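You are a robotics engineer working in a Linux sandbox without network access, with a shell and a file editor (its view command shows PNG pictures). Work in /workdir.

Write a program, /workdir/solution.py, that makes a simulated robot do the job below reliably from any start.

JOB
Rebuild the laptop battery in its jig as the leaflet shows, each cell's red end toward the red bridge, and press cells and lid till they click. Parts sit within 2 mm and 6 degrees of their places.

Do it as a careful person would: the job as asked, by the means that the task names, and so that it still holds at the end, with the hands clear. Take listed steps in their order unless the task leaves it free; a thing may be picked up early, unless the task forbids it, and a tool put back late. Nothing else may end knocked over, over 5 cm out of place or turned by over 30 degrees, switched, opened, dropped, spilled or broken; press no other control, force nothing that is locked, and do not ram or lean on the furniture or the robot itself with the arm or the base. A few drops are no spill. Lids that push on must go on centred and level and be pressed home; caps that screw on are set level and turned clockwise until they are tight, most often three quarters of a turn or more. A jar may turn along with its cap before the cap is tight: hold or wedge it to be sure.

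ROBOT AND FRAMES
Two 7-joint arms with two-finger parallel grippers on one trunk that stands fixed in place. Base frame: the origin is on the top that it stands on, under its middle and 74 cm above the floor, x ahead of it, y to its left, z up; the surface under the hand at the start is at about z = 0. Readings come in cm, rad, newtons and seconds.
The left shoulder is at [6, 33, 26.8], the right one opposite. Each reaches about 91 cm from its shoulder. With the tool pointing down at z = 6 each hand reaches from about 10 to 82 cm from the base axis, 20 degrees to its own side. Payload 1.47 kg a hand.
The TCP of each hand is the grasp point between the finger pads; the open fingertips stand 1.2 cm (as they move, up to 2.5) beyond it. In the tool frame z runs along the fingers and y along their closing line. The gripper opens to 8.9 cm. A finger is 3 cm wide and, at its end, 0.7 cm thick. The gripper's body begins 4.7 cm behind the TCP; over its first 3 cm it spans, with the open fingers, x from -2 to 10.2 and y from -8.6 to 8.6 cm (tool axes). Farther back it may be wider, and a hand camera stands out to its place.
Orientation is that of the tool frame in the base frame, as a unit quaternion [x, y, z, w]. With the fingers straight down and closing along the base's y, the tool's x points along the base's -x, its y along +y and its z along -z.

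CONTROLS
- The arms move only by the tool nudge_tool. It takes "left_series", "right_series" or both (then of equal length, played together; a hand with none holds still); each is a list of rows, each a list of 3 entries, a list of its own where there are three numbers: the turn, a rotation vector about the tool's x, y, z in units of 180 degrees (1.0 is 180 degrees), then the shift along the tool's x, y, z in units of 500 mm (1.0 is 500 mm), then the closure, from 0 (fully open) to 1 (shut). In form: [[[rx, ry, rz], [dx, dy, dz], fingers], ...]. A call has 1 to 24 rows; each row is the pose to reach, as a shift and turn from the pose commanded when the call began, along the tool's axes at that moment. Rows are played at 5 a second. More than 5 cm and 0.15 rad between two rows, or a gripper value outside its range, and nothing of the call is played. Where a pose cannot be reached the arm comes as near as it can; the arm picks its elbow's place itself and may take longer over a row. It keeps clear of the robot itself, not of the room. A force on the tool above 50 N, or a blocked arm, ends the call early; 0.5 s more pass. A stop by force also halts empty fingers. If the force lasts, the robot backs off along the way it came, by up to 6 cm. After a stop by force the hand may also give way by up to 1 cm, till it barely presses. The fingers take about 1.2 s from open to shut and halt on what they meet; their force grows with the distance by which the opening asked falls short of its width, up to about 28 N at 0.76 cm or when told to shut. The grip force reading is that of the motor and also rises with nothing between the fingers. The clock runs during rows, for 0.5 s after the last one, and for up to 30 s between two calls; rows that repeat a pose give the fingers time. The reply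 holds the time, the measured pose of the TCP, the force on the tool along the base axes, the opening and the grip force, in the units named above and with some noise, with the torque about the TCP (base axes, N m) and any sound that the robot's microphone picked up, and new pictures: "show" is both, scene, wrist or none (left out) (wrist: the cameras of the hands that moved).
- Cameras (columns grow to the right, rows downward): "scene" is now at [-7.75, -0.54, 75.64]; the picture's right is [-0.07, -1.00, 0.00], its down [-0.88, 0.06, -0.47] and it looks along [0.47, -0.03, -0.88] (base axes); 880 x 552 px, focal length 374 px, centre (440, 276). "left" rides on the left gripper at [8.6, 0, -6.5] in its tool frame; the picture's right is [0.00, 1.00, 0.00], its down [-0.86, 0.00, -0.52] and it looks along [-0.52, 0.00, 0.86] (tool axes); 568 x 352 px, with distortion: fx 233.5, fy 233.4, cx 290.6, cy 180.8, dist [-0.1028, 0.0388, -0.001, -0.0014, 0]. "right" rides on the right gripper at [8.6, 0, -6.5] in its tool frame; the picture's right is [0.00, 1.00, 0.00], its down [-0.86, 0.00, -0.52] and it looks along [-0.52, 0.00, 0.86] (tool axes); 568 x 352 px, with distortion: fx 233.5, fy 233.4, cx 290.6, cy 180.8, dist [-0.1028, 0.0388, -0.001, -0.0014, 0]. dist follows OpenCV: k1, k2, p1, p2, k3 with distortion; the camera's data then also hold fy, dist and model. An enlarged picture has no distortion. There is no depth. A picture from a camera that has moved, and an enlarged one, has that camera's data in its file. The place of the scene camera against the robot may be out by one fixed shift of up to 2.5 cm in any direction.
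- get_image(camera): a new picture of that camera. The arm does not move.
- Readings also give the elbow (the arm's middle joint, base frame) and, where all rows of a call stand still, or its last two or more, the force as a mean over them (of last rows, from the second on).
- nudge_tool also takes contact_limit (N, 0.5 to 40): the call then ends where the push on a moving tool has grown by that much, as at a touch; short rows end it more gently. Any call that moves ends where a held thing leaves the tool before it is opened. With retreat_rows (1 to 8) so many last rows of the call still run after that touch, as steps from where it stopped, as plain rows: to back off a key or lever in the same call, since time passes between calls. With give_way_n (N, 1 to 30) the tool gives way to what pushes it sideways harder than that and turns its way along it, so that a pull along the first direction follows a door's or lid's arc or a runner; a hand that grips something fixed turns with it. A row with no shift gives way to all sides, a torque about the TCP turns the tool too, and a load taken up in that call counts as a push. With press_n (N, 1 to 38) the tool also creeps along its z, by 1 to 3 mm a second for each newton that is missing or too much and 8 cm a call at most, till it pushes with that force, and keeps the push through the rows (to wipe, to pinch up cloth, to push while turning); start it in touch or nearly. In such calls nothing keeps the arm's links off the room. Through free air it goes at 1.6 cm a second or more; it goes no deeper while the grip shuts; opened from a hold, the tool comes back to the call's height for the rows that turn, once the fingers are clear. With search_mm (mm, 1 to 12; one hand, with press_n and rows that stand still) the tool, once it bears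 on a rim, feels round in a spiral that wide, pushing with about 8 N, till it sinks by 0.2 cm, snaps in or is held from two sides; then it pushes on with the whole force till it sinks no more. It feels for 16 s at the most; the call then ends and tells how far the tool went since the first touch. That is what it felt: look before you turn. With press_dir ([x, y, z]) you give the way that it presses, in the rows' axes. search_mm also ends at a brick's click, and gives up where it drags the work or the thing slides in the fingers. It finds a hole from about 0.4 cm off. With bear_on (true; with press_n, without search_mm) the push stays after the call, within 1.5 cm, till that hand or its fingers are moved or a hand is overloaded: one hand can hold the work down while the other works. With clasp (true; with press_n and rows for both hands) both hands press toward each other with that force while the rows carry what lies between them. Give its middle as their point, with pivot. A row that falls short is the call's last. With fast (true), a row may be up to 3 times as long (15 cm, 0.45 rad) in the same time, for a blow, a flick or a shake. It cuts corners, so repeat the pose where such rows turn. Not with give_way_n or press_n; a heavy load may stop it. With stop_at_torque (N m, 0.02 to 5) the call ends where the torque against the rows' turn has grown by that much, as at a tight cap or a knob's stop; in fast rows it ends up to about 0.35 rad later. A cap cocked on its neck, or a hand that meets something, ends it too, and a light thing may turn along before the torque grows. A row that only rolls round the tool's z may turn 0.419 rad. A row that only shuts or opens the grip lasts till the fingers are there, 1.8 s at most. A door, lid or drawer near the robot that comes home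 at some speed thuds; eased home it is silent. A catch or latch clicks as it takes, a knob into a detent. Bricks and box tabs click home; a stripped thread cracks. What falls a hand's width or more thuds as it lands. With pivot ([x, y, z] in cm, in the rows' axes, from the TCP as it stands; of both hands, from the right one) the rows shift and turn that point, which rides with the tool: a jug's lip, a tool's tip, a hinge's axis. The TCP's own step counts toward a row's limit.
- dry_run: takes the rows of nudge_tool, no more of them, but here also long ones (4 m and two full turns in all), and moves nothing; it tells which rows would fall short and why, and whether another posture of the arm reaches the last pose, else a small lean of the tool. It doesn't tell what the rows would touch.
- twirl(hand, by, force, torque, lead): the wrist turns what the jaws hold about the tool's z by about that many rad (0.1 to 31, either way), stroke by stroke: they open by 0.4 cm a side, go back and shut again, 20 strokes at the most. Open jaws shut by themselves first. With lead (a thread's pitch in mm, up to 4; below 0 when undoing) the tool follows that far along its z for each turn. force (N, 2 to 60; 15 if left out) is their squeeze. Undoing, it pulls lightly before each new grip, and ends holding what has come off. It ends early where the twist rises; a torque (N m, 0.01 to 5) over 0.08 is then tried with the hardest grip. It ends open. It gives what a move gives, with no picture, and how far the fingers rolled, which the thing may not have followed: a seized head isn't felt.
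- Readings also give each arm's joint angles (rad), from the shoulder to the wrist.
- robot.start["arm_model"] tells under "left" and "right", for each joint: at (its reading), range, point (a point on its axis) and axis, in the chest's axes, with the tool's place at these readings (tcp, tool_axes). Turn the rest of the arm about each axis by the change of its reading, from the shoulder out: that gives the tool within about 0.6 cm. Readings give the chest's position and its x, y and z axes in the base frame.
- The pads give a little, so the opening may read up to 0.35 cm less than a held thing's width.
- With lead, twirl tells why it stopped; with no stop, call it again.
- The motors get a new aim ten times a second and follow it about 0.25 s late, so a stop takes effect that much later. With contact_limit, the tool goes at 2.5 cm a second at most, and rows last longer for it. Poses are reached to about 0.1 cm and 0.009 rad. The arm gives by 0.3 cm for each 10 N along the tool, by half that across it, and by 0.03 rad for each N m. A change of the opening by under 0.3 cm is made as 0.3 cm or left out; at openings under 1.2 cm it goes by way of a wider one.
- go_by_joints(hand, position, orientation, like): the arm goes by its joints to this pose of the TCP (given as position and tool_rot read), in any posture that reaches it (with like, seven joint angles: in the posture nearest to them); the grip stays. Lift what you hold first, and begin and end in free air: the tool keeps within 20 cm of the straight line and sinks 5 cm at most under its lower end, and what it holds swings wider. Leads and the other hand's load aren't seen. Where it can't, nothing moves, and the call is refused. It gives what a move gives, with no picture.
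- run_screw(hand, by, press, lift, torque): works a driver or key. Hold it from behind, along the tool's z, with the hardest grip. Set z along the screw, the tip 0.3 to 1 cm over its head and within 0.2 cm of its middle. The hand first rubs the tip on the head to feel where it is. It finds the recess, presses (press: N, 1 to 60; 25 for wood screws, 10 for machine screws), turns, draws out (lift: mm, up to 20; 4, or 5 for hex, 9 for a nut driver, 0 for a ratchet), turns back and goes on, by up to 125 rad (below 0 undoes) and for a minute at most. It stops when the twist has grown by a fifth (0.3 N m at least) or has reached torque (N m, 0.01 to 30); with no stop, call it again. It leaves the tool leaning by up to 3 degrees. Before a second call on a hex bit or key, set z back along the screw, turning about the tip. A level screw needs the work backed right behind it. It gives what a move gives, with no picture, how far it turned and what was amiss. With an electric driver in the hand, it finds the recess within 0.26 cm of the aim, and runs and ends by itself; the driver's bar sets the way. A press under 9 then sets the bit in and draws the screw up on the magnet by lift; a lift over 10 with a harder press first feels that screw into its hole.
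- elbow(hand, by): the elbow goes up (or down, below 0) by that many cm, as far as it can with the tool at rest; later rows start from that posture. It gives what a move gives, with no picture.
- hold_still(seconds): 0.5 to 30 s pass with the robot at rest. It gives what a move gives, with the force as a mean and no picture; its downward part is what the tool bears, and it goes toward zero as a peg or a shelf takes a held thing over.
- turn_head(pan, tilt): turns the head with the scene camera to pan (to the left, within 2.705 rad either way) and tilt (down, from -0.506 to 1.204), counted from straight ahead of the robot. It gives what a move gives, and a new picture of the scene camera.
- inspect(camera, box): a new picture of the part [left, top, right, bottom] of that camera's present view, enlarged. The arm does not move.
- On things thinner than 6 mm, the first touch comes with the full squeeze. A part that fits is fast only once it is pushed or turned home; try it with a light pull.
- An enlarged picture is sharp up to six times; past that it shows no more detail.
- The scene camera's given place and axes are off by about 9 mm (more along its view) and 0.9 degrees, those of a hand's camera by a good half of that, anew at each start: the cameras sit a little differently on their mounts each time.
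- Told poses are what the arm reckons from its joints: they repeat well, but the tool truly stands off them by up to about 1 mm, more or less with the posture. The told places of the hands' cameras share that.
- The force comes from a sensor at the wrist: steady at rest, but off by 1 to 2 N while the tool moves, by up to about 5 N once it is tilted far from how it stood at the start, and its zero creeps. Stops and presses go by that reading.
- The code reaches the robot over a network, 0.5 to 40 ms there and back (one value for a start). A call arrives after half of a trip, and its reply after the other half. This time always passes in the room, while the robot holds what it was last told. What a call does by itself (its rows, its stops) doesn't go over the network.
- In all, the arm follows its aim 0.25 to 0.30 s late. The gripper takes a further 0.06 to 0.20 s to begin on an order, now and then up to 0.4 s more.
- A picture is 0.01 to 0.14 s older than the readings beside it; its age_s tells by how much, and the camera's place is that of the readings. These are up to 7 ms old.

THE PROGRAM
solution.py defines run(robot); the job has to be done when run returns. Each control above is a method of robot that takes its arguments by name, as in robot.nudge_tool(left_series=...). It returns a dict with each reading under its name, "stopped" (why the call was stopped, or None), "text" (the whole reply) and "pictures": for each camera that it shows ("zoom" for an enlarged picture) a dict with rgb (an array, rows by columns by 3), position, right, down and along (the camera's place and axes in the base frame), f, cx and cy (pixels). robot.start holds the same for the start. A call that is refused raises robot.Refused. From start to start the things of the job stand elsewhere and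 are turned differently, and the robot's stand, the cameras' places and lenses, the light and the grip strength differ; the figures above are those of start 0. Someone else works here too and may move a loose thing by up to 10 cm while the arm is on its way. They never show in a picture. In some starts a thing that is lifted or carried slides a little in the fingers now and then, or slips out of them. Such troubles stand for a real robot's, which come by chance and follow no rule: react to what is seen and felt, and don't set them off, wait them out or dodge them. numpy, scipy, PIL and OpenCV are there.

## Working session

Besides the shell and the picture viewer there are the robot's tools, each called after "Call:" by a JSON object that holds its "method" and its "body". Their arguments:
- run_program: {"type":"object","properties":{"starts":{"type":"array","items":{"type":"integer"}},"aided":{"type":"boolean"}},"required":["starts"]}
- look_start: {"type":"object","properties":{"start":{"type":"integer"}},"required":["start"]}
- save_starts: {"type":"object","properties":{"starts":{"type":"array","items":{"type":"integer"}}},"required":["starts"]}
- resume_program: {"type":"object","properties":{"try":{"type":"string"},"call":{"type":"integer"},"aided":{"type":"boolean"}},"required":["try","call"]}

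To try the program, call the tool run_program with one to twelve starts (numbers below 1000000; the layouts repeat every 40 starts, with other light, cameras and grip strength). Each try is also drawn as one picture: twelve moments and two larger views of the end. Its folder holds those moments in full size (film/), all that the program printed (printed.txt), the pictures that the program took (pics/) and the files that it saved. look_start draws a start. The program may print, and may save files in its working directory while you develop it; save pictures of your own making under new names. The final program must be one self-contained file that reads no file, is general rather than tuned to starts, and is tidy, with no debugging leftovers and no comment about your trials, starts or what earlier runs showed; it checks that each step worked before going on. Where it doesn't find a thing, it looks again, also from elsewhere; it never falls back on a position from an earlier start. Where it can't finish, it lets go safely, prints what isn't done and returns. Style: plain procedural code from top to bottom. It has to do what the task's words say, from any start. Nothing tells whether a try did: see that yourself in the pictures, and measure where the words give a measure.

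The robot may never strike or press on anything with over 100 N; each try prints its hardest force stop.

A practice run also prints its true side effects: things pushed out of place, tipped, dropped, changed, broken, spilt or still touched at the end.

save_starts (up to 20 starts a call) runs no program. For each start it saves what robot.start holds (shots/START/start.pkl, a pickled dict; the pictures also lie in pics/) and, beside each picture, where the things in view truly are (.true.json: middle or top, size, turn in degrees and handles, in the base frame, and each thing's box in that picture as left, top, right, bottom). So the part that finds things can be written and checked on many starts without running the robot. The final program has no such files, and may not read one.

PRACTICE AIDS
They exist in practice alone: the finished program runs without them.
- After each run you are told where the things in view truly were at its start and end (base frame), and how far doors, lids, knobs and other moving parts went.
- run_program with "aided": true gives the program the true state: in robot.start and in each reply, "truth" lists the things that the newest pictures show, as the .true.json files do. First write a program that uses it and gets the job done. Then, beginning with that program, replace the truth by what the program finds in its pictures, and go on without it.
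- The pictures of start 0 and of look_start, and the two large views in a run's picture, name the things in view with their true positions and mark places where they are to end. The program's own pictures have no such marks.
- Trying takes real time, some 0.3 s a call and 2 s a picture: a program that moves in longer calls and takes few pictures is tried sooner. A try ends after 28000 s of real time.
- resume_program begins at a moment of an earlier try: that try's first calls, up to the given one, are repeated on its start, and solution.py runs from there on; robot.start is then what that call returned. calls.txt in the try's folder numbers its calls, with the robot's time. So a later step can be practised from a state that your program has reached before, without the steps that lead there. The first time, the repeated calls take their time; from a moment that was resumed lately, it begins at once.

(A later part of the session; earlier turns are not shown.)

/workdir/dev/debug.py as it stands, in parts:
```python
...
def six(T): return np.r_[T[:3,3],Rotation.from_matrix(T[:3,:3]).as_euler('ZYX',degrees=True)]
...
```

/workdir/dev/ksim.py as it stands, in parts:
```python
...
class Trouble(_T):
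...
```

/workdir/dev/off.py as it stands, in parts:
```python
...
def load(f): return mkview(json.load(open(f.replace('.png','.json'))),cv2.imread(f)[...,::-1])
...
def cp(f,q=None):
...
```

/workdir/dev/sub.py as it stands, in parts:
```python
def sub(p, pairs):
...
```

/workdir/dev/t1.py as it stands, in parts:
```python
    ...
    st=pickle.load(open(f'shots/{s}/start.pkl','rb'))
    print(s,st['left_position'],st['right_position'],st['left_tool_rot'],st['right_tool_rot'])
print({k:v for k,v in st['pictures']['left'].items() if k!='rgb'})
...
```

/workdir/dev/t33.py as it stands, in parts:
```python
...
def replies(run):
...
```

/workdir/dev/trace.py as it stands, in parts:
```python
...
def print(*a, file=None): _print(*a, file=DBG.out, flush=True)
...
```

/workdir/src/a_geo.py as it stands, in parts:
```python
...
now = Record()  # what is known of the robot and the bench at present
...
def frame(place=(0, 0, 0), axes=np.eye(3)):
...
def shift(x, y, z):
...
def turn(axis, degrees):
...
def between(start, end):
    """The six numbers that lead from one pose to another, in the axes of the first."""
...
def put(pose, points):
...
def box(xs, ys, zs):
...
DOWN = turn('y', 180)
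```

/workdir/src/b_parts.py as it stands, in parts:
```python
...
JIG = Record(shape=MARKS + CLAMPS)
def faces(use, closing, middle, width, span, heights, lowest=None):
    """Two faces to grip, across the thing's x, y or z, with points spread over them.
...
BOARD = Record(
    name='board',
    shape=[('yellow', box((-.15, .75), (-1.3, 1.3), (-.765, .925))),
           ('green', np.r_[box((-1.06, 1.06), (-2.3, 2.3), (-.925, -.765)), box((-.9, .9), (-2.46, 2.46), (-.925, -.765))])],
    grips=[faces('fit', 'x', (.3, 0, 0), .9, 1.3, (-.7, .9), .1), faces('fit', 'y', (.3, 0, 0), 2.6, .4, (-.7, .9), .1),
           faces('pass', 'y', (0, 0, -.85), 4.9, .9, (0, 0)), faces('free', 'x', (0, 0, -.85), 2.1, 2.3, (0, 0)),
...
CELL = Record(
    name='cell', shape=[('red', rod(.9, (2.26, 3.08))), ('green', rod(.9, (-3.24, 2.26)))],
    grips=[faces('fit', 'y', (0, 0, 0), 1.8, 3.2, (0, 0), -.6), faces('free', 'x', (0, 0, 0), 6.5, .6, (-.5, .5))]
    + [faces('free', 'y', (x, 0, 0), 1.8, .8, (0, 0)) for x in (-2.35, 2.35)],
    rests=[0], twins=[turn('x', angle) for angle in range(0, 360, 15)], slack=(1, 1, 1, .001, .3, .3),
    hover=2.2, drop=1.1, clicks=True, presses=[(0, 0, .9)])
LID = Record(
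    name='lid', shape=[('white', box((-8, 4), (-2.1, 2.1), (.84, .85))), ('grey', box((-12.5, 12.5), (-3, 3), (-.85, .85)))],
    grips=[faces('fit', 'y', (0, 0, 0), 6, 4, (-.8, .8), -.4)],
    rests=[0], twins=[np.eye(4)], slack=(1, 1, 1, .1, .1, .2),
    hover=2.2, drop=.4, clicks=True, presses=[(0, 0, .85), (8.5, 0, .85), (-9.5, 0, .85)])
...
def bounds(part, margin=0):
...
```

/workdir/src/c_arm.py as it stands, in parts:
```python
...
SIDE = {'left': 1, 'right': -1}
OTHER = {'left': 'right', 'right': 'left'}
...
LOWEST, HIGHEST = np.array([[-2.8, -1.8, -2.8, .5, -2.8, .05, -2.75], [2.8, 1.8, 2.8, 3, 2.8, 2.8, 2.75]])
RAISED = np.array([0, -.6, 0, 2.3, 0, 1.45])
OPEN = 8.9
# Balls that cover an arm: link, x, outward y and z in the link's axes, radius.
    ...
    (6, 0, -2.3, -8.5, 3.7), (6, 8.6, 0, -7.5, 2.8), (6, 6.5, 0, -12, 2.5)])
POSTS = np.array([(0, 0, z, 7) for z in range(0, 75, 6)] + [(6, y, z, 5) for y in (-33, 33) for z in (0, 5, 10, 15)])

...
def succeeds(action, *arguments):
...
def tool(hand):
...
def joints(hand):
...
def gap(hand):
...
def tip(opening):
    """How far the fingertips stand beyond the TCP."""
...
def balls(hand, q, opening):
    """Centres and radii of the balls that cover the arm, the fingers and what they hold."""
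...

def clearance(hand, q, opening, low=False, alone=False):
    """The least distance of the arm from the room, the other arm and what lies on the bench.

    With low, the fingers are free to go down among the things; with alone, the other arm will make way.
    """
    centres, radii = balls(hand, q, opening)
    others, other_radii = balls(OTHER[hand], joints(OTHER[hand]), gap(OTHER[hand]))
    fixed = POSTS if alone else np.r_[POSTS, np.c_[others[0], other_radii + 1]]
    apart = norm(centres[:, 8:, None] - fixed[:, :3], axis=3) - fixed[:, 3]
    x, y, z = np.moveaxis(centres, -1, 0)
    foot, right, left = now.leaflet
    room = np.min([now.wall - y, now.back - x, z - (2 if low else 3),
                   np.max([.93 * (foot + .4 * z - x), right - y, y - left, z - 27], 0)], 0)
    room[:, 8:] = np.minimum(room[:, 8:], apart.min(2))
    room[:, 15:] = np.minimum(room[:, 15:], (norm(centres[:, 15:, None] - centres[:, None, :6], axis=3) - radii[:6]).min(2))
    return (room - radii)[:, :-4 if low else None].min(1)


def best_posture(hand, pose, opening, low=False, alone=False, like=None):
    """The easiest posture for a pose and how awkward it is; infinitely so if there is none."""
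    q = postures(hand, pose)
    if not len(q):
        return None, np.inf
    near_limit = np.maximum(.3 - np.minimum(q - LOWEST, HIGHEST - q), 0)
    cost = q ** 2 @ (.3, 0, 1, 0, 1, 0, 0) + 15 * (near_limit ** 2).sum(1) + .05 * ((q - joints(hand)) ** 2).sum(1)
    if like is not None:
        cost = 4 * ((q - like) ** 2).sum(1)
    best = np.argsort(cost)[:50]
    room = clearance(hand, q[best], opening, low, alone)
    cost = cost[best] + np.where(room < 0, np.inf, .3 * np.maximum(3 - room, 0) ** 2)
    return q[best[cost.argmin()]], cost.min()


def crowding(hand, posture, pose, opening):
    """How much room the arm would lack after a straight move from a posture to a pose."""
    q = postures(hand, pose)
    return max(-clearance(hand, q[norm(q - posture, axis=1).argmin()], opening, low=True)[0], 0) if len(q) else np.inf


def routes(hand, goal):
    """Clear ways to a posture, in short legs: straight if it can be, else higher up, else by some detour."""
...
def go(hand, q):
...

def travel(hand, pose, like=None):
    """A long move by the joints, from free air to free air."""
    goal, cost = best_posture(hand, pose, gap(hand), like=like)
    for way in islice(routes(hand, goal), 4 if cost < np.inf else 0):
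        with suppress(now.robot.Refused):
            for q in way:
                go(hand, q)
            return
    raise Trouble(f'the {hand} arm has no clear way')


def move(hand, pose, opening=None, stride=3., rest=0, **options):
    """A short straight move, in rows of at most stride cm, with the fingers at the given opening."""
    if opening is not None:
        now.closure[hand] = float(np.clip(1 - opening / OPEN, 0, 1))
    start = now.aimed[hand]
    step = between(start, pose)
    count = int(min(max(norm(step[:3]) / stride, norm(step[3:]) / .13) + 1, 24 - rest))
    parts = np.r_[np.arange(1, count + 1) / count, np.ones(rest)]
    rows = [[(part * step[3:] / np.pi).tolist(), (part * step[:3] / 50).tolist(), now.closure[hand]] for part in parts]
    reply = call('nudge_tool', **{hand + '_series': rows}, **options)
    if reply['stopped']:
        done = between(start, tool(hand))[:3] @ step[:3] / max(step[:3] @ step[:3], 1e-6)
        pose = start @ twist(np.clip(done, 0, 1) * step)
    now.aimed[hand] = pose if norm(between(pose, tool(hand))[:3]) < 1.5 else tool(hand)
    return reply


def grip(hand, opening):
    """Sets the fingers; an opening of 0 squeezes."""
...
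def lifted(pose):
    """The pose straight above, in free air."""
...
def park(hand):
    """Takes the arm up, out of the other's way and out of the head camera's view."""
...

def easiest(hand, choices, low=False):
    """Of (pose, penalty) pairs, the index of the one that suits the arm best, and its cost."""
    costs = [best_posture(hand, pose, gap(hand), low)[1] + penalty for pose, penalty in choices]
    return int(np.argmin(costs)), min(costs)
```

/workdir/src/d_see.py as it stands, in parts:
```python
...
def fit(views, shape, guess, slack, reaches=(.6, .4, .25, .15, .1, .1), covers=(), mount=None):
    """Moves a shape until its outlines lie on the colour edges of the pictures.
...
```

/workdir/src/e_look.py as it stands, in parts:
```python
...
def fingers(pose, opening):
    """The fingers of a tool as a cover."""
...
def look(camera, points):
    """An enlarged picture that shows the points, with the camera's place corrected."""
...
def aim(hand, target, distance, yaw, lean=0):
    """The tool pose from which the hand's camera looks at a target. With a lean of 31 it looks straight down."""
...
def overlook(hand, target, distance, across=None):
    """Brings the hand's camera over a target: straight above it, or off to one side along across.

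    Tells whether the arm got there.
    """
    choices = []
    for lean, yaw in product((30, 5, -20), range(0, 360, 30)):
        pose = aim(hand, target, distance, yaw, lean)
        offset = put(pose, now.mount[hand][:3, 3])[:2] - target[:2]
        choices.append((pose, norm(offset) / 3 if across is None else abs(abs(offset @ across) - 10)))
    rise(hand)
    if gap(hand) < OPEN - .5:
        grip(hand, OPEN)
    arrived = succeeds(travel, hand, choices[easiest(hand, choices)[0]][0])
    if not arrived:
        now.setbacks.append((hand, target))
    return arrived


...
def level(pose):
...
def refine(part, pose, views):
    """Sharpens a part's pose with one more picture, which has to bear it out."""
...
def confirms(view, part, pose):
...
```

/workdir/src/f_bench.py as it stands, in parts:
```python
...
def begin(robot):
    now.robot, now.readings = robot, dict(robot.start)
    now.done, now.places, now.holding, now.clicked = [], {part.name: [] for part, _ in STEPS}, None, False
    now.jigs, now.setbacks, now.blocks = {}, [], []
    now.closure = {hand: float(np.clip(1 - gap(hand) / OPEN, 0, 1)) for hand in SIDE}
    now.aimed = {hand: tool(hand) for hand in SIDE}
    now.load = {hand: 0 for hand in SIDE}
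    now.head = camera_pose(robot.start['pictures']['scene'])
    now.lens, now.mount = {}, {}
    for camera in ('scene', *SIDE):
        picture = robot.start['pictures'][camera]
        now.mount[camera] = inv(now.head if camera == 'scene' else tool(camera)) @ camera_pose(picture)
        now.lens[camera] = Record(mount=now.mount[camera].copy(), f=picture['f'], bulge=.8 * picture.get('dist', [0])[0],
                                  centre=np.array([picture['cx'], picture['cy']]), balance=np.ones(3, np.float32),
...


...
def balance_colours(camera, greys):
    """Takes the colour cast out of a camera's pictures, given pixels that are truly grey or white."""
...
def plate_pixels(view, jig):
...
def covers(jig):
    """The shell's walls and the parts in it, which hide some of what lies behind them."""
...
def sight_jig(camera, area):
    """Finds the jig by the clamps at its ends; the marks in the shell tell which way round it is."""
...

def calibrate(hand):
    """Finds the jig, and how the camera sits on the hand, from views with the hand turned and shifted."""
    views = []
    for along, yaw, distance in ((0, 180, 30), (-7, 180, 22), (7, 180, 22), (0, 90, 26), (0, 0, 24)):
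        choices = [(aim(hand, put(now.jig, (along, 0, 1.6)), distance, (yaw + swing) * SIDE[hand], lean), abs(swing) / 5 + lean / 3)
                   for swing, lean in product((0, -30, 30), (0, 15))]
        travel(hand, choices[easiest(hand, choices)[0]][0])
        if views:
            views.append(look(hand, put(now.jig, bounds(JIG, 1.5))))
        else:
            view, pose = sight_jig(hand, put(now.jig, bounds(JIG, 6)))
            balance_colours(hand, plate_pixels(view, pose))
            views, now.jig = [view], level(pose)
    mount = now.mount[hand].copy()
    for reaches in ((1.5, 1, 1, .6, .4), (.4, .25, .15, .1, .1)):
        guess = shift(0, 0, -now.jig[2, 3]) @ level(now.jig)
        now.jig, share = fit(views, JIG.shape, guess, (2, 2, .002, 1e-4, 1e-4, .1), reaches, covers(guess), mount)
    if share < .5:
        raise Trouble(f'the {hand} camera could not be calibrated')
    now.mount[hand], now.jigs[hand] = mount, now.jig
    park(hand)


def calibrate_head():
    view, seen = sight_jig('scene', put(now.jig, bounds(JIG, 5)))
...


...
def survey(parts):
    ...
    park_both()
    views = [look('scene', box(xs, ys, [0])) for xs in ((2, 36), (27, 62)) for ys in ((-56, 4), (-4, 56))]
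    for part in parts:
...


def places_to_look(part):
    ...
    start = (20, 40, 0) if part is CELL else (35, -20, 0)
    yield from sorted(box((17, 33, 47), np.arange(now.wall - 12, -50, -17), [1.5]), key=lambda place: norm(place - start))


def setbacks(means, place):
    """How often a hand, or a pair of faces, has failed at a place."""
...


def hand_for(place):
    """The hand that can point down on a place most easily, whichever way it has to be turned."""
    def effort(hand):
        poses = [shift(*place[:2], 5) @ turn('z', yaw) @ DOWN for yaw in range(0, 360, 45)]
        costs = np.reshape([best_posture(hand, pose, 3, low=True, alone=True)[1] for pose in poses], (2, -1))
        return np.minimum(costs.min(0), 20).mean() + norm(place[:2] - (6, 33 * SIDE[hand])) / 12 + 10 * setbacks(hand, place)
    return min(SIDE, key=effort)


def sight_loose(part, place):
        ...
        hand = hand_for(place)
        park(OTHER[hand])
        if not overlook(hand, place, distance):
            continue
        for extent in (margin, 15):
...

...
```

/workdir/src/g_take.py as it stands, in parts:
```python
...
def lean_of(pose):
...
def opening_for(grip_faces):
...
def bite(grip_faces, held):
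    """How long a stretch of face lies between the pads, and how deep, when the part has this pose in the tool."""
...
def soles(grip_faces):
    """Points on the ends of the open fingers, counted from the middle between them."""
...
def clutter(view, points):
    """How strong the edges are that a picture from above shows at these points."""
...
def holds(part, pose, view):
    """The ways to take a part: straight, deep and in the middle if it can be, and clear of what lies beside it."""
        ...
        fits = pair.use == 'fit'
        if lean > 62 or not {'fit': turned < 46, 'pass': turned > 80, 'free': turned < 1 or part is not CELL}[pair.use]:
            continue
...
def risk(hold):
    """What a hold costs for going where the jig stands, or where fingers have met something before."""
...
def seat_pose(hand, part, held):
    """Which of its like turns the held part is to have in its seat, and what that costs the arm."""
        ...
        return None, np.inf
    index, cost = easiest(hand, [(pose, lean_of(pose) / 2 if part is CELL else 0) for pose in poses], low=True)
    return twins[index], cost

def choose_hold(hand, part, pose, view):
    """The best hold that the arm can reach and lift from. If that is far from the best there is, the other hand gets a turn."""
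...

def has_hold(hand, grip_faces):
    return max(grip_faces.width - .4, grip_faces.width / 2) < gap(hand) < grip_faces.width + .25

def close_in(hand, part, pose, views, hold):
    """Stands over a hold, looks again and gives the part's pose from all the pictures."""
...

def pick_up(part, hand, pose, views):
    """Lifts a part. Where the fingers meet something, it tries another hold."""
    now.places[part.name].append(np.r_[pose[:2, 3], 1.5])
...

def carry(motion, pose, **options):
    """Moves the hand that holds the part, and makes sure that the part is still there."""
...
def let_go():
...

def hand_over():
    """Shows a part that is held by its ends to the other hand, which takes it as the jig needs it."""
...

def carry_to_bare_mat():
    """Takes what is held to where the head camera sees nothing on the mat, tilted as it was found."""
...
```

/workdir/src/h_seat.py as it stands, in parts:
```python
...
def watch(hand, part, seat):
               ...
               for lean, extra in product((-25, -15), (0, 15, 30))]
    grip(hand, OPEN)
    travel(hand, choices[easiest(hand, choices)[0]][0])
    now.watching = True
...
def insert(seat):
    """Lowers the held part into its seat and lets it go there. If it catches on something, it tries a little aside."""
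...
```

View /workdir/view/a.png

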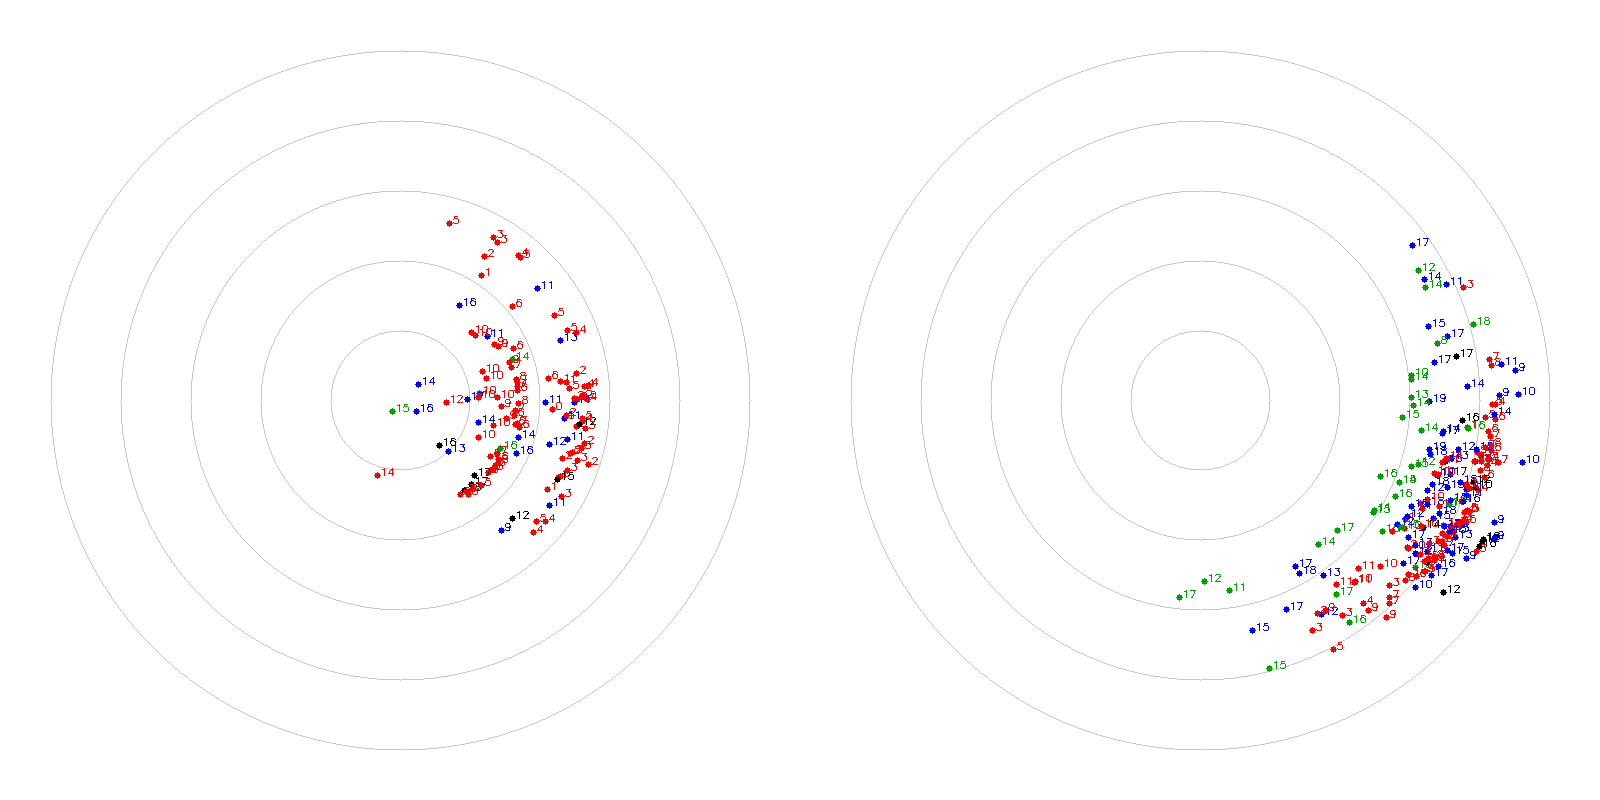

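```bash
cd /workdir; cat > dev/t36.py <<'E'
exec(open('/workdir/dev/off.py').read())
B=[b for b in pickle.load(open('/workdir/dev/bound.pkl','rb')) if 'meet' in b['why']]
cp(sorted(glob.glob('/workdir/runs/021_start70/cp_0_*'))[0]); now.wall=now.back=200; now.leaflet=(200,0,0)
if len(sys.argv)>1: exec(sys.argv[1])
import collections
G=collections.defaultdict(list)
for b in B:
    h=b['hand']; now.readings[OTHER[h]+'_joint angles']=b['other']
    C,r=balls(h,b['qb'],b['opening']); C=C[0]
    O,orad=balls(OTHER[h],b['other'],8.9); O=O[0]
    dp=(norm(C[8:,None]-POSTS[:,:3],axis=2)-POSTS[:,3]-r[8:,None]); do=norm(C[8:,None]-O,axis=2)-orad-r[8:,None]; ds=norm(C[15:,None]-C[:6],axis=2)-r[:6]-r[15:,None]
    am=lambda d,o:(round(d.min(),1),int(np.unravel_index(d.argmin(),d.shape)[0]+o),int(np.unravel_index(d.argmin(),d.shape)[1]))
    G[h,b['centre'],b['why'][18:]].append((am(dp,8),am(do,8),am(ds,15),b['qb'].round(1),b['short']))
for k,v in G.items():
    print(k,len(v)); a=np.array([[x[0][0],x[1][0],x[2][0]] for x in v])
    print('   post',np.percentile(a[:,0],[0,10,25,50,75,90,100]).round(1),'other',np.percentile(a[:,1],[0,25,50,75,100]).round(1),'self',np.percentile(a[:,2],[0,25,50,75,100]).round(1))
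    for x in sorted(v,key=lambda x:-x[0][0])[:60:5 if k[0]=='left' else 3]:
        if x[0][0]>1: print('     ',[tuple(map(float,y)) for y in x[:3]],x[3],x[4])
E
python dev/t36.py "POSTS = np.array([(0, 0, z, 5.5) for z in range(0, 75, 3)] + [(6, y, z, 8.5) for y in (-33, 33) for z in range(0, 16, 3)])"
```

```text
('right', (6, 33), " the robot's body") 191
   post [-5.4 -2.3 -1.6 -0.9 -0.1  0.3  3.6] other [-4.5  1.3  2.6  4.6 10.3] self [20.6 32.8 35.  37.  39.9]
      [(3.6, 21.0, 36.0), (6.6, 16.0, 27.0), (39.5, 15.0, 4.0)] [ 1.   1.1  0.7  0.9 -0.5  1.4 -2.7] 0.6
('right', (6, 33), ' the other arm') 23
   post [-2.5 -2.1 -1.5 -0.7  0.   0.6  1. ] other [-2.1  0.5  1.   1.6  2.7] self [20.3 33.5 34.6 37.7 39.9]
('right', (0, 0), " the robot's body") 114
   post [-7.1 -4.2 -3.1 -2.  -1.1 -0.1  7.8] other [ 0.4 10.5 16.2 19.8 24.9] self [ 2.2  8.9 15.5 23.7 30.9]
      [(7.8, 28.0, 4.0), (24.4, 21.0, 2.0), (11.8, 15.0, 1.0)] [ 0.7 -0.4  0.1  2.9  0.8  1.1 -1.6] 0.7
('right', (0, 0), ' the other arm') 1
   post [-4.2 -4.2 -4.2 -4.2 -4.2 -4.2 -4.2] other [-5.4 -5.4 -5.4 -5.4 -5.4] self [28. 28. 28. 28. 28.]
('left', (6, 33), " the robot's body") 135
   post [-8.6 -4.8 -2.  -0.6  0.5  2.3  7.5] other [16.9 25.8 33.8 47.7 56.6] self [-4.7  1.1  2.5  5.   8.6]
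      [(7.5, 20.0, 36.0), (36.5, 11.0, 3.0), (3.9, 15.0, 2.0)] [-0.5 -1.   0.8  3.   0.7  1.2 -0.3] 0.5
      [(3.8, 23.0, 36.0), (39.4, 21.0, 2.0), (8.0, 23.0, 0.0)] [ 0.3 -0.6  0.   3.   0.1  1.2 -1.9] 0.5
      [(2.8, 23.0, 33.0), (52.1, 21.0, 2.0), (6.7, 15.0, 1.0)] [ 0.7 -1.6 -1.5  3.  -1.4  1.8 -1.2] 0.5
      [(2.1, 24.0, 35.0), (27.4, 13.0, 2.0), (1.9, 15.0, 2.0)] [-0.3 -1.6  1.2  3.   1.1  1.9  0.5] 0.7
      [(1.6, 24.0, 34.0), (55.8, 14.0, 2.0), (6.8, 15.0, 1.0)] [ 0.7 -1.6 -1.4  3.  -1.2  1.8  1.7] 0.4
      [(1.1, 23.0, 35.0), (52.1, 21.0, 2.0), (5.1, 19.0, 0.0)] [ 0.6 -1.7 -1.2  3.  -1.   1.9 -0.8] 0.5
```

```bash
cd /workdir; awk '/#184 t/{f=1} /STEP 1 /{f=0} f' runs/021_start69/trace.txt | cut -c1-170; python - <<'E'
import sys; sys.argv=['x']
__name__='m'
exec(open('/workdir/dev/t33.py').read())
R=replies('021_start69'); cp(sorted(glob.glob('/workdir/runs/021_start69/cp_0_*'))[0]); print(now.wall,now.back,now.leaflet)
for n in range(211,226):
    r=R[n]
    if 'left_position' not in r: continue
    now.readings.update(r); C,rad=balls('left',joints('left'),gap('left'))
    print(n,r['ctl'][:5],joints('left'),r['left_position'],clearance('left',[joints('left')],gap('left')),'wall',(now.wall-C[0,:,1]-rad).min().round(1),'| R',joints('right'),clearance('right',[joints('right')],gap('right')))
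for n,hand,held in ((81,'right',(-1.22,0,2.41,0,30,0)),(148,'right',(.74,0,2.1,0,60,0)),(113,'left',(-.74,0,2.1,-180,60,0))):
    now.readings.update(R[n]); held=frame(held[:3],Rotation.from_euler('ZYX',held[3:],degrees=True).as_matrix())
    giver,taker,pair=hand,OTHER[hand],BOARD.grips[0]
    taken = [inv(pair.axes @ DOWN @ turn('z', flip) @ shift(0, 0, -pair.lowest - tip(pair.width))) for flip in (0, 180)]
    poses = [shift(33, 0, 18) @ turn('z', yaw) @ turn('y', tilt) for yaw in range(0, 360, 30) for tilt in range(-90, 91, 30)]
    poses = [pose for pose in poses if lean_of(pose @ inv(held)) < 105 and (pose @ inv(held))[1, 2] * SIDE[giver] < 0]
    print(n)
    for pose in poses:
        print('  ',six(pose)[3:].round(),'giver lean',lean_of(pose@inv(held)).round(),(pose@inv(held))[:3,2].round(1),round(best_posture(giver,pose@inv(held),4.9)[1],1),'taker',lean_of(pose@inv(taken[0])).round(),[round(best_posture(taker,pose@inv(w)@shift(0,0,-3),1.6)[1],1) for w in taken])
E
```

```text
#184 t=283   let go at [ -7.21  11.75   0.7  111.45 -61.39 179.4 ]
#189 t=290 check jig [ 30.78  -5.17  -0.01 -89.93   0.01  -0.07]
#196 t=301   jig [ 30.79  -5.16   0.   -89.96   0.01  -0.06] [0.85, 0.85] [ 0.   -0.08 -0.    0.03  0.03  0.01]
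#196 t=301   seated [ 0.  0.  0.  0. -0.  0.] [0.0, 0.0, 0.0, 0.0] out
#201 t=308 spot board [1.0]
#203 t=310 match board [  42.47    2.04    0.47   20.42  -61.31 -179.59] 1.0
#203 t=310 hold left cost 6.4 pass width 4.9 lean 1 bite [1.4  1.38] held [ 0.74  0.    2.1   0.   60.    0.  ]
#206 t=314 refine [ 0.01  0.   -0.01  0.01  0.01  0.01] [1.0, 0.99]
#208 t=320 reach True [ 0.    0.    0.01 -0.02  0.01  0.13]
#209 t=321 grasp gap 4.87
#211 t=324 hand over
#218 t=335 refine [ 0.28  0.04  0.03  0.02  0.04 -0.02] [0.68, 0.71]
#220 t=341 reach True [ 0.05 -0.02  0.01 -0.13 -0.16 -0.13]
#221 t=342 grasp gap 0.91
#221 t=342   let go at [ -5.16   2.21  17.99 -99.11 -89.89 -50.85]
#233 t=360   jig [ 30.74  -5.17   0.01 -89.92   0.03   0.03] [0.83, 0.83] [-0.   -0.03  0.01 -0.07 -0.   -0.02]
#233 t=360   held moved [-0.05 -0.06  0.19 -0.34  0.03  0.01] [0.96]
#235 t=365   let go at [10.84  0.02  2.51 -0.23 -0.08 -0.13]
#239 t=367   jig [ 30.78  -5.11   0.02 -89.88  -0.01   0.03] [0.87, 0.84] [ 0.04 -0.06 -0.01 -0.08  0.04 -0.06]
#239 t=367   seated [-0.02  0.01 -0.   -0.15 -0.06 -0.14] [0.85, 0.86, 0.86, 0.55] home
#239 t=367 do_step cpu 18.9
== checkpoint 1_239 at call 239
53.606476936612005 74.31755462675163 (np.float64(52.408828663865656), np.float64(-35.18832668736526), np.float64(6.411673312634735))
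211 nudge [ 0.564  0.176  0.166  2.197 -0.072  0.764  1.143] [41.72  1.76 10.97] [5.678] wall 13.9 | R [ 0.002 -0.648  0.     1.787  0.     2.002 -1.569] [10.8]
212 nudge [ 0.564  0.176  0.164  2.197 -0.072  0.763  1.143] [41.74  1.75 10.99] [5.684] wall 13.9 | R [ 0.002 -0.648  0.     1.787  0.     2.002 -1.569] [10.8]
213 go_by [ 0.895 -0.44  -0.019  2.779  0.269  0.295 -0.407] [32.15  1.5  19.46] [3.082] wall 3.1 | R [ 0.002 -0.648  0.     1.787  0.     2.002 -1.569] [10.8]
215 nudge [ 0.894 -0.438 -0.019  2.777  0.267  0.295 -0.407] [32.16  1.48 19.46] [3.125] wall 3.1 | R [ 0.002 -0.648  0.     1.787  0.     2.002 -1.569] [10.8]
216 go_by [ 0.894 -0.438 -0.019  2.777  0.269  0.295 -0.407] [32.16  1.48 19.46] [3.125] wall 3.1 | R [-0.075 -0.099  0.106  1.986  0.56   1.876  0.244] [10.316]
217 go_by [ 0.894 -0.438 -0.019  2.777  0.269  0.295 -0.407] [32.16  1.48 19.46] [3.125] wall 3.1 | R [-0.07   0.443  0.131  2.185  1.124  1.751  2.058] [3.031]
219 nudge [ 0.894 -0.438 -0.019  2.777  0.267  0.295 -0.407] [32.16  1.48 19.46] [2.907] wall 3.1 | R [-0.035  0.407  0.162  2.238  1.176  1.707  2.056] [2.907]
220 nudge [ 0.894 -0.438 -0.019  2.777  0.269  0.295 -0.407] [32.16  1.48 19.46] [-0.173] wall 3.1 | R [0.01  0.382 0.202 2.285 1.243 1.655 2.049] [-0.173]
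221 nudge [ 0.895 -0.438 -0.019  2.777  0.269  0.297 -0.407] [32.16  1.48 19.44] [-0.125] wall 3.1 | R [0.01  0.382 0.202 2.285 1.244 1.655 2.049] [-0.125]
222 nudge [ 0.895 -0.438 -0.019  2.777  0.269  0.297 -0.407] [32.16  1.48 19.43] [0.36] wall 3.1 | R [0.01  0.382 0.201 2.285 1.243 1.655 2.049] [0.36]
223 nudge [ 0.817 -0.737  0.005  2.758  0.199  0.621 -0.361] [30.02  4.83 26.18] [-2.693] wall -2.7 | R [0.01  0.382 0.202 2.285 1.243 1.655 2.049] [6.182]
224 go_by [ 0.457 -0.693 -0.019  2.272  0.084  1.311 -0.939] [35.2  17.29 38.25] [0.358] wall 0.4 | R [0.01  0.382 0.202 2.285 1.243 1.653 2.049] [6.179]
225 go_by [ 0.08  -0.649 -0.037  1.789 -0.023  2.    -1.527] [28.01 32.99 49.97] [4.845] wall 4.8 | R [0.01  0.382 0.202 2.285 1.243 1.653 2.049] [6.179]
81
   [-150.  -90.    0.] giver lean 60.0 [ 0.8  0.4 -0.5] 5.3 taker 90.0 [np.float64(1.6), np.float64(0.9)]
   [-150.  -60.    0.] giver lean 90.0 [0.9 0.5 0. ] 9.5 taker 60.0 [np.float64(1.4), np.float64(0.7)]
   [-120.  -90.    0.] giver lean 60.0 [ 0.4  0.7 -0.5] 6.4 taker 90.0 [np.float64(2.2), np.float64(1.6)]
   [-120.  -60.    0.] giver lean 90.0 [0.5 0.9 0. ] 12.1 taker 60.0 [np.float64(4.7), np.float64(2.8)]
   [-90. -90.   0.] giver lean 60.0 [ 0.   0.9 -0.5] 3.1 taker 90.0 [np.float64(6.2), np.float64(4.9)]
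   [-90. -60.   0.] giver lean 90.0 [0. 1. 0.] 4.7 taker 60.0 [np.float64(3.3), np.float64(2.4)]
   [-60. -90.   0.] giver lean 60.0 [-0.4  0.8 -0.5] 3.4 taker 90.0 [np.float64(inf), np.float64(inf)]
   [-60. -60.   0.] giver lean 90.0 [-0.5  0.9  0. ] 2.5 taker 60.0 [np.float64(7.4), np.float64(6.5)]
   [-30. -90.   0.] giver lean 60.0 [-0.7  0.4 -0.5] 0.8 taker 90.0 [np.float64(8.6), np.float64(8.0)]
   [-30. -60.   0.] giver lean 90.0 [-0.9  0.5  0. ] inf taker 60.0 [np.float64(5.2), np.float64(4.9)]
148
   [-150.  -90.    0.] giver lean 30.0 [ 0.4  0.3 -0.9] 0.5 taker 90.0 [np.float64(1.6), np.float64(inf)]
   [-150.  -60.    0.] giver lean 60.0 [ 0.8  0.4 -0.5] 5.7 taker 60.0 [np.float64(1.4), np.float64(inf)]
   [-150.  -30.    0.] giver lean 90.0 [0.9 0.5 0. ] 10.1 taker 30.0 [np.float64(1.6), np.float64(2.8)]
   [-120.  -90.    0.] giver lean 30.0 [ 0.3  0.4 -0.9] 0.5 taker 90.0 [np.float64(2.2), np.float64(1.6)]
   [-120.  -60.    0.] giver lean 60.0 [ 0.4  0.7 -0.5] 7.0 taker 60.0 [np.float64(4.7), np.float64(2.8)]
   [-120.  -30.    0.] giver lean 90.0 [0.5 0.9 0. ] 10.5 taker 30.0 [np.float64(3.6), np.float64(0.6)]
   [-90. -90.   0.] giver lean 30.0 [ 0.   0.5 -0.9] 0.7 taker 90.0 [np.float64(6.2), np.float64(4.9)]
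   [-90. -60.   0.] giver lean 60.0 [ 0.   0.9 -0.5] 3.4 taker 60.0 [np.float64(3.3), np.float64(2.4)]
   [-90. -30.   0.] giver lean 90.0 [0. 1. 0.] 4.5 taker 30.0 [np.float64(3.7), np.float64(0.8)]
   [-60. -90.   0.] giver lean 30.0 [-0.3  0.4 -0.9] 0.6 taker 90.0 [np.float64(inf), np.float64(inf)]
   [-60. -60.   0.] giver lean 60.0 [-0.4  0.8 -0.5] 1.5 taker 60.0 [np.float64(7.4), np.float64(6.5)]
   [-60. -30.   0.] giver lean 90.0 [-0.5  0.9  0. ] 2.5 taker 30.0 [np.float64(0.6), np.float64(0.9)]
   [-30. -90.   0.] giver lean 30.0 [-0.4  0.3 -0.9] 0.5 taker 90.0 [np.float64(8.6), np.float64(8.0)]
   [-30. -60.   0.] giver lean 60.0 [-0.7  0.4 -0.5] 0.8 taker 60.0 [np.float64(5.2), np.float64(4.9)]
   [-30. -30.   0.] giver lean 90.0 [-0.9  0.5  0. ] inf taker 30.0 [np.float64(0.4), np.float64(1.1)]
113
   [  0. -90.   0.] giver lean 30.0 [-0.5 -0.  -0.9] 0.2 taker 90.0 [np.float64(inf), np.float64(inf)]
   [  0. -60.   0.] giver lean 60.0 [-0.9 -0.  -0.5] 1.6 taker 60.0 [np.float64(inf), np.float64(inf)]
   [  0. -30.   0.] giver lean 90.0 [-1. -0.  0.] inf taker 30.0 [np.float64(inf), np.float64(inf)]
   [ 30. -90.   0.] giver lean 30.0 [-0.4 -0.3 -0.9] 0.4 taker 90.0 [np.float64(8.0), np.float64(8.6)]
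   [ 30. -60.   0.] giver lean 60.0 [-0.8 -0.4 -0.5] 0.7 taker 60.0 [np.float64(4.8), np.float64(4.9)]
   [ 30. -30.   0.] giver lean 90.0 [-0.9 -0.5  0. ] 1.9 taker 30.0 [np.float64(inf), np.float64(inf)]
   [ 60. -90.   0.] giver lean 30.0 [-0.3 -0.4 -0.9] 0.6 taker 90.0 [np.float64(13.0), np.float64(13.2)]
   [ 60. -60.   0.] giver lean 60.0 [-0.4 -0.8 -0.5] 1.4 taker 60.0 [np.float64(6.5), np.float64(7.4)]
   [ 60. -30.   0.] giver lean 90.0 [-0.5 -0.9  0. ] 1.8 taker 30.0 [np.float64(inf), np.float64(inf)]
   [ 90. -90.   0.] giver lean 30.0 [-0.  -0.5 -0.9] 0.9 taker 90.0 [np.float64(4.1), np.float64(3.8)]
   [ 90. -60.   0.] giver lean 60.0 [-0.  -0.9 -0.5] 3.6 taker 60.0 [np.float64(2.4), np.float64(3.4)]
   [ 90. -30.   0.] giver lean 90.0 [-0. -1.  0.] 3.6 taker 30.0 [np.float64(inf), np.float64(inf)]
   [120. -90.   0.] giver lean 30.0 [ 0.3 -0.4 -0.9] 1.0 taker 90.0 [np.float64(inf), np.float64(4.1)]
   [120. -60.   0.] giver lean 60.0 [ 0.4 -0.8 -0.5] 7.0 taker 60.0 [np.float64(inf), np.float64(5.9)]
   [120. -30.   0.] giver lean 90.0 [ 0.5 -0.9  0. ] inf taker 30.0 [np.float64(inf), np.float64(inf)]
   [150. -90.   0.] giver lean 30.0 [ 0.4 -0.3 -0.9] 0.7 taker 90.0 [np.float64(inf), np.float64(inf)]
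   [150. -60.   0.] giver lean 60.0 [ 0.8 -0.4 -0.5] 5.2 taker 60.0 [np.float64(inf), np.float64(inf)]
   [150. -30.   0.] giver lean 90.0 [ 0.9 -0.5  0. ] 7.3 taker 30.0 [np.float64(inf), np.float64(inf)]
   [180. -90.   0.] giver lean 30.0 [ 0.5 -0.  -0.9] 0.8 taker 90.0 [np.float64(inf), np.float64(inf)]
   [180. -60.   0.] giver lean 60.0 [ 0.9 -0.  -0.5] inf taker 60.0 [np.float64(inf), np.float64(inf)]
   [180. -30.   0.] giver lean 90.0 [ 1. -0.  0.] inf taker 30.0 [np.float64(inf), np.float64(inf)]<sys>:0: UserWarning: Gimbal lock detected. Setting third angle to zero since it is not possible to uniquely determine all angles.
```

```bash
cd /workdir; cp -r src src_v2; python - <<'E'
import sys; sys.path.insert(0,'dev')
from sub import sub
sub('src/c_arm.py',[
("RAISED = np.array([0, -.6, 0, 2.3, 0, 1.45])\n","RAISED, PARKED = np.array([0, -.6, 0, 2.3, 0, 1.45]), np.array([0, -.64, 0, 1.78, 0, 2, -1.57])\n"),
("POSTS = np.array([(0, 0, z, 7) for z in range(0, 75, 6)] + [(6, y, z, 5) for y in (-33, 33) for z in (0, 5, 10, 15)])",
 "# The head's post and the arms' stands, with the distance that the robot keeps from them.\nPOSTS = np.array([(0, 0, z, 5.2) for z in range(0, 75, 4)] + [(6, y, z, 8.2) for y in (-33, 33) for z in range(0, 16, 3)])"),
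("def clearance(hand, q, opening, low=False, alone=False):","def clearance(hand, q, opening, low=False, other=None):"),
("With low, the fingers are free to go down among the things; with alone, the other arm will make way.","With low, the fingers are free to go down among the things; other is a posture that the other arm will take first."),
("""balls(OTHER[hand], joints(OTHER[hand]), gap(OTHER[hand]))
    fixed = POSTS if alone else np.r_[POSTS, np.c_[others[0], other_radii + 1]]""","""balls(OTHER[hand], joints(OTHER[hand]) if other is None else other, gap(OTHER[hand]))
    fixed = np.r_[POSTS, np.c_[others[0], other_radii + 1.5]]"""),
("def best_posture(hand, pose, opening, low=False, alone=False, like=None):","def best_posture(hand, pose, opening=None, low=False, other=None, like=None):"),
("room = clearance(hand, q[best], opening, low, alone)","room = clearance(hand, q[best], opening or gap(hand), low, other)"),
("argmin()], opening, low=True)[0], 0)","argmin()], opening, True, PARKED)[0], 0)"),
(("def travel(hand, pose, like=None):","def move("),'''def travel(hand, pose, opening=None, like=None):
    """A long move by the joints, from free air to free air. The fingers close before it and open after it."""
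    goal, cost = best_posture(hand, pose, opening, like=like)
    if opening and opening < gap(hand) - .3:
        grip(hand, opening)
    for way in islice(routes(hand, goal), 4 if cost < np.inf else 0):
        with suppress(now.robot.Refused):
            for q in way:
                go(hand, q)
            if opening and opening > gap(hand) + .3:
                grip(hand, opening)
            return
    raise Trouble(f'the {hand} arm has no clear way')


'''),
("def easiest(hand, choices, low=False):","def easiest(hand, choices, **options):"),
("best_posture(hand, pose, gap(hand), low)[1] + penalty","best_posture(hand, pose, **options)[1] + penalty"),
])
sub('src/e_look.py',[
("""    if gap(hand) < OPEN - .5:
        grip(hand, OPEN)
    arrived = succeeds(travel, hand, choices[easiest(hand, choices)[0]][0])""","""    arrived = succeeds(travel, hand, choices[easiest(hand, choices, opening=OPEN)[0]][0], OPEN)"""),
])
sub('src/f_bench.py',[
("now.jigs, now.setbacks, now.blocks = {}, [], []","now.jigs, now.setbacks, now.blocks, now.misses = {}, [], [], []"),
(("def calibrate(hand):","def calibrate_head"),'''def calibrate(hand):
    """Finds the jig, and how the camera sits on the hand, from views with the hand turned further and further."""
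    views, now.mount[hand] = [], now.lens[hand].mount.copy()
    for along, yaw, distance in ((0, 180, 30), (-7, 165, 22), (7, 140, 22), (0, 80, 26), (0, 0, 24)):
        choices = [(aim(hand, put(now.jig, (along, 0, 1.6)), distance, (yaw + swing) * SIDE[hand], lean), abs(swing) / 5 + lean / 3)
                   for swing, lean in product((0, -20, 20), (0, 15))]
        travel(hand, choices[easiest(hand, choices)[0]][0])
        if views:
            views.append(look(hand, put(now.jig, bounds(JIG, 1.5))))
        else:
            view, now.jig = sight_jig(hand, put(now.jig, bounds(JIG, 6)))
            balance_colours(hand, plate_pixels(view, now.jig))
            views.append(view)
        for reaches in ((1.5, 1, .6, .4), (.25, .15, .1, .1)):
            guess = shift(0, 0, -now.jig[2, 3]) @ level(now.jig)
            now.jig, _ = fit(views, JIG.shape, guess, (2, 2, .002, 1e-4, 1e-4, .1), reaches, covers(guess), now.mount[hand])
    park(hand)
    if not all(confirms(view, JIG, now.jig) for view in views):
        raise Trouble(f'the {hand} camera could not be calibrated')
    now.jigs[hand] = now.jig


'''),
("for xs in ((2, 36), (27, 62))","for xs in ((-5, 33), (26, 62))"),
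("box((17, 33, 47), np.arange","box((14, 31, 47), np.arange"),
(("def setbacks(means, place):","def hand_for"),""),
("""    \"\"\"The hand that can point down on a place most easily, whichever way it has to be turned.\"\"\"
    def effort(hand):""","""    \"\"\"The hand that can point down on a place most easily, whichever way it has to be turned.\"\"\"
    def effort(hand):
        setbacks = sum(other == hand and norm(where[:2] - place[:2]) < 2 for other, where in now.setbacks)"""),
("low=True, alone=True)[1]","low=True, other=PARKED)[1]"),
("10 * setbacks(hand, place)","10 * setbacks"),
])
sub('src/g_take.py',[
("'free': turned < 1 or part is not CELL}[pair.use]:","'free': turned < pair.tilt}[pair.use]:"),
("for pose in poses], low=True)","for pose in poses], low=True, other=PARKED)"),
(("def choose_hold(hand, part, pose, view):","def has_hold"),'''def appraise(hand, part, hold, bound):
    """A hold as one hand would make it. Its cost takes in reaching it, lifting from it and any like try that has failed."""
    opening, hover = opening_for(hold.faces), hold.target @ shift(0, 0, -6.5)
    posture, effort = best_posture(hand, hold.target, opening, low=True, other=PARKED)
    cost = hold.cost + effort / 2 + sum(8 * np.exp(-norm(between(hold.target, target) * np.repeat((.2, 2), 3)) ** 2)
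                                        for who, target in now.misses if who == hand)
    if (cost > bound or best_posture(hand, hover, opening, other=PARKED, like=posture)[1] > 5
            or hold.faces.use == 'fit' and seat_pose(hand, part, hold.held)[1] == np.inf):
        return Record(cost=np.inf)
    cost += 15 * crowding(hand, posture, lifted(hold.target), opening)
    return Record(**{**vars(hold), 'hand': hand, 'posture': posture, 'cost': cost})


def choose_hold(nearer, part, pose, view):
    """The best hold for either hand; the one that is there already is preferred."""
    ways, best = holds(part, pose, view), Record(cost=100)
    for hold in ways:
        hold.cost += risk(hold)
    for hold, (hand, detour) in product(sorted(ways, key=lambda way: way.cost), ((nearer, 0), (OTHER[nearer], 2))):
        if hold.cost + detour < best.cost:
            choice = appraise(hand, part, hold, best.cost - detour)
            choice.cost += detour
            best = min(best, choice, key=lambda way: way.cost)
    if best.cost == 100:
        raise Trouble(f'neither hand has a way to take the {part.name}')
    return best


'''),
(("def close_in(hand, part, pose, views, hold):","def carry(motion"),'''def close_in(part, pose, views, hold):
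    """Stands over a hold, looks again and gives the part's pose from all the pictures; None if there is no way there."""
    if not succeeds(travel, hold.hand, hold.target @ shift(0, 0, -6.5), opening_for(hold.faces), hold.posture):
        now.misses.append((hold.hand, hold.target))
        return None
    return refine(part, pose, views + [look(hold.hand, put(pose, bounds(part, 1)))])


def grasp(part, pose, view, hold):
    """Goes down on a hold and shuts the fingers. Gives the record of what is then held, or notes what failed and draws back."""
    hand, target = hold.hand, pose @ hold.twin @ inv(hold.held)
    move(hand, target @ shift(0, 0, -3.5), contact_limit=5)
    touched = move(hand, target, stride=.2, contact_limit=3)['stopped']
    if touched:
        move(hand, now.aimed[hand] @ shift(0, 0, tip(gap(hand)) - tip(hold.faces.width) - .05))
    held = inv(tool(hand)) @ pose @ hold.twin
    deep_enough = bite(hold.faces, held)[0] > min(.6 * bite(hold.faces, hold.held)[0], 1)
    if deep_enough:
        grip(hand, 0)
        if has_hold(hand, hold.faces):
            now.load[hand] = 11 if part is LID else 0
            return Record(hand=hand, part=part, faces=hold.faces, held=held, attitude=frame(axes=target[:3, :3]))
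        grip(hand, opening_for(hold.faces))
    if touched and not deep_enough:
        points = put(tool(hand) @ shift(0, 0, tip(hold.faces.width)), soles(hold.faces))
        odds = clutter(view, points[None])[0] + .01
        now.blocks.append((points, odds / odds.sum()))
    else:
        now.misses.append((hand, target))
    move(hand, target @ shift(0, 0, -6.5))
    if deep_enough:
        raise Trouble(f'the fingers missed the {part.name}')
    return None


def pick_up(part, hand, pose, views):
    """Lifts a part. Where the arm does not get there or the fingers meet something, it tries another hold."""
    now.places[part.name].append(np.r_[pose[:2, 3], 1.5])
    for _ in range(10):
        hold = choose_hold(hand, part, pose, views[0])
        hand = hold.hand
        park(OTHER[hand])
        seen = close_in(part, pose, views, hold)
        if seen is not None:
            pose, now.holding = seen, grasp(part, seen, views[0], hold)
        if now.holding:
            now.places[part.name].pop()
            carry(move, shift(0, 0, 2) @ now.aimed[hand], stride=.5)
            carry(move, lifted(now.aimed[hand]))
            return
    raise Trouble(f'the fingers cannot get at the {part.name}')


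'''),
(("def hand_over():","def carry_to_bare_mat"),'''def meetings():
    """Poses in the air for the held part, each with the other hand's hold on it, the easiest for both arms first."""
    giver, held, pair = now.holding.hand, now.holding.held, now.holding.part.grips[0]
    taker, found = OTHER[giver], []
    for x, yaw, tilt in product((31, 38), range(0, 360, 30), range(-120, 121, 30)):
        pose = shift(x, 0, 20) @ turn('z', yaw) @ turn('y', tilt)
        shown = pose @ inv(held)
        posture, effort = best_posture(giver, shown, other=PARKED) if lean_of(shown) < 105 else (None, np.inf)
        if effort == np.inf or crowding(giver, posture, shown @ shift(0, 0, -6.5), opening_for(now.holding.faces)):
            continue
        for flip in (0, 180):
            target = pose @ pair.axes @ DOWN @ turn('z', flip) @ shift(0, 0, -pair.lowest - tip(pair.width))
            hover, cost = best_posture(taker, target @ shift(0, 0, -6.5), opening_for(pair), other=posture)
            if cost < np.inf and not crowding(taker, hover, target, opening_for(pair)):
                hold = Record(hand=taker, faces=pair, twin=np.eye(4), held=inv(target) @ pose, target=target, posture=hover)
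                found.append((effort + cost + (lean_of(shown) + lean_of(target)) / 60, pose, posture, hold))
    return [meeting[1:] for meeting in sorted(found, key=lambda meeting: meeting[0])]


def hand_over():
    """Shows a part that is held by its ends to the other hand, which takes it as the jig needs it."""
    giver, part = now.holding.hand, now.holding.part
    for pose, posture, hold in meetings()[:6]:
        park(hold.hand)
        if not carry(lambda hand, shown: succeeds(travel, hand, shown, None, posture), pose @ inv(now.holding.held)):
            continue
        views = [look(giver, put(pose, bounds(part, 1)))]
        seen = close_in(part, pose, views, hold)
        holding = seen is not None and grasp(part, seen, views[0], hold)
        if holding:
            let_go()
            now.holding = holding
            move(giver, now.aimed[giver] @ shift(0, 0, -6.5))
            park(giver)
            return
    raise Trouble(f'the other hand cannot get at the {part.name}')


'''),
("""    park(OTHER[hand])
    pick_up(part, hand, pose, views)
    if now""","""    pick_up(part, hand, pose, views)
    if now"""),
])
sub('src/h_seat.py',[
("""    grip(hand, OPEN)
    travel(hand, choices[easiest(hand, choices)[0]][0])""","""    travel(hand, choices[easiest(hand, choices, opening=OPEN)[0]][0], OPEN)"""),
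])
E
grep -n "def faces" -A12 src/b_parts.py; cat dev/sub.py
```

```text
20:def faces(use, closing, middle, width, span, heights, lowest=None):
21-    """Two faces to grip, across the thing's x, y or z, with points spread over them.
22-
23-    use: 'fit' puts the thing in, with the fingertips above lowest so that they clear the shell;
24-    'pass' leaves the other hand room to take it; 'free' only gets it out of a tight place.
25-    """
26-    axes = shift(*middle) @ {'x': turn('z', 90), 'y': np.eye(4), 'z': turn('x', 90)}[closing]
27-    points = put(axes, box(np.arange(-span, span + .01, .1), [0], np.arange(heights[0], heights[1] + .01, .1)))
28-    return Record(name=(use, closing), use=use, axes=axes, width=width, points=points, lowest=lowest)
29-
30-
31-def bridge(name, colour):
32-    top = box((-.1, .1), (-2.65, 2.65), (.89, .9))
def sub(p, pairs):
    s=open(p).read()
    for a,b in pairs:
        if isinstance(a,tuple):
            i=s.index(a[0]); j=s.index(a[1],i) if a[1] else len(s); s=s[:i]+b+s[j:]
        else:
            assert a in s,(p,a); s=s.replace(a,b)
    open(p,'w').write(s)
```

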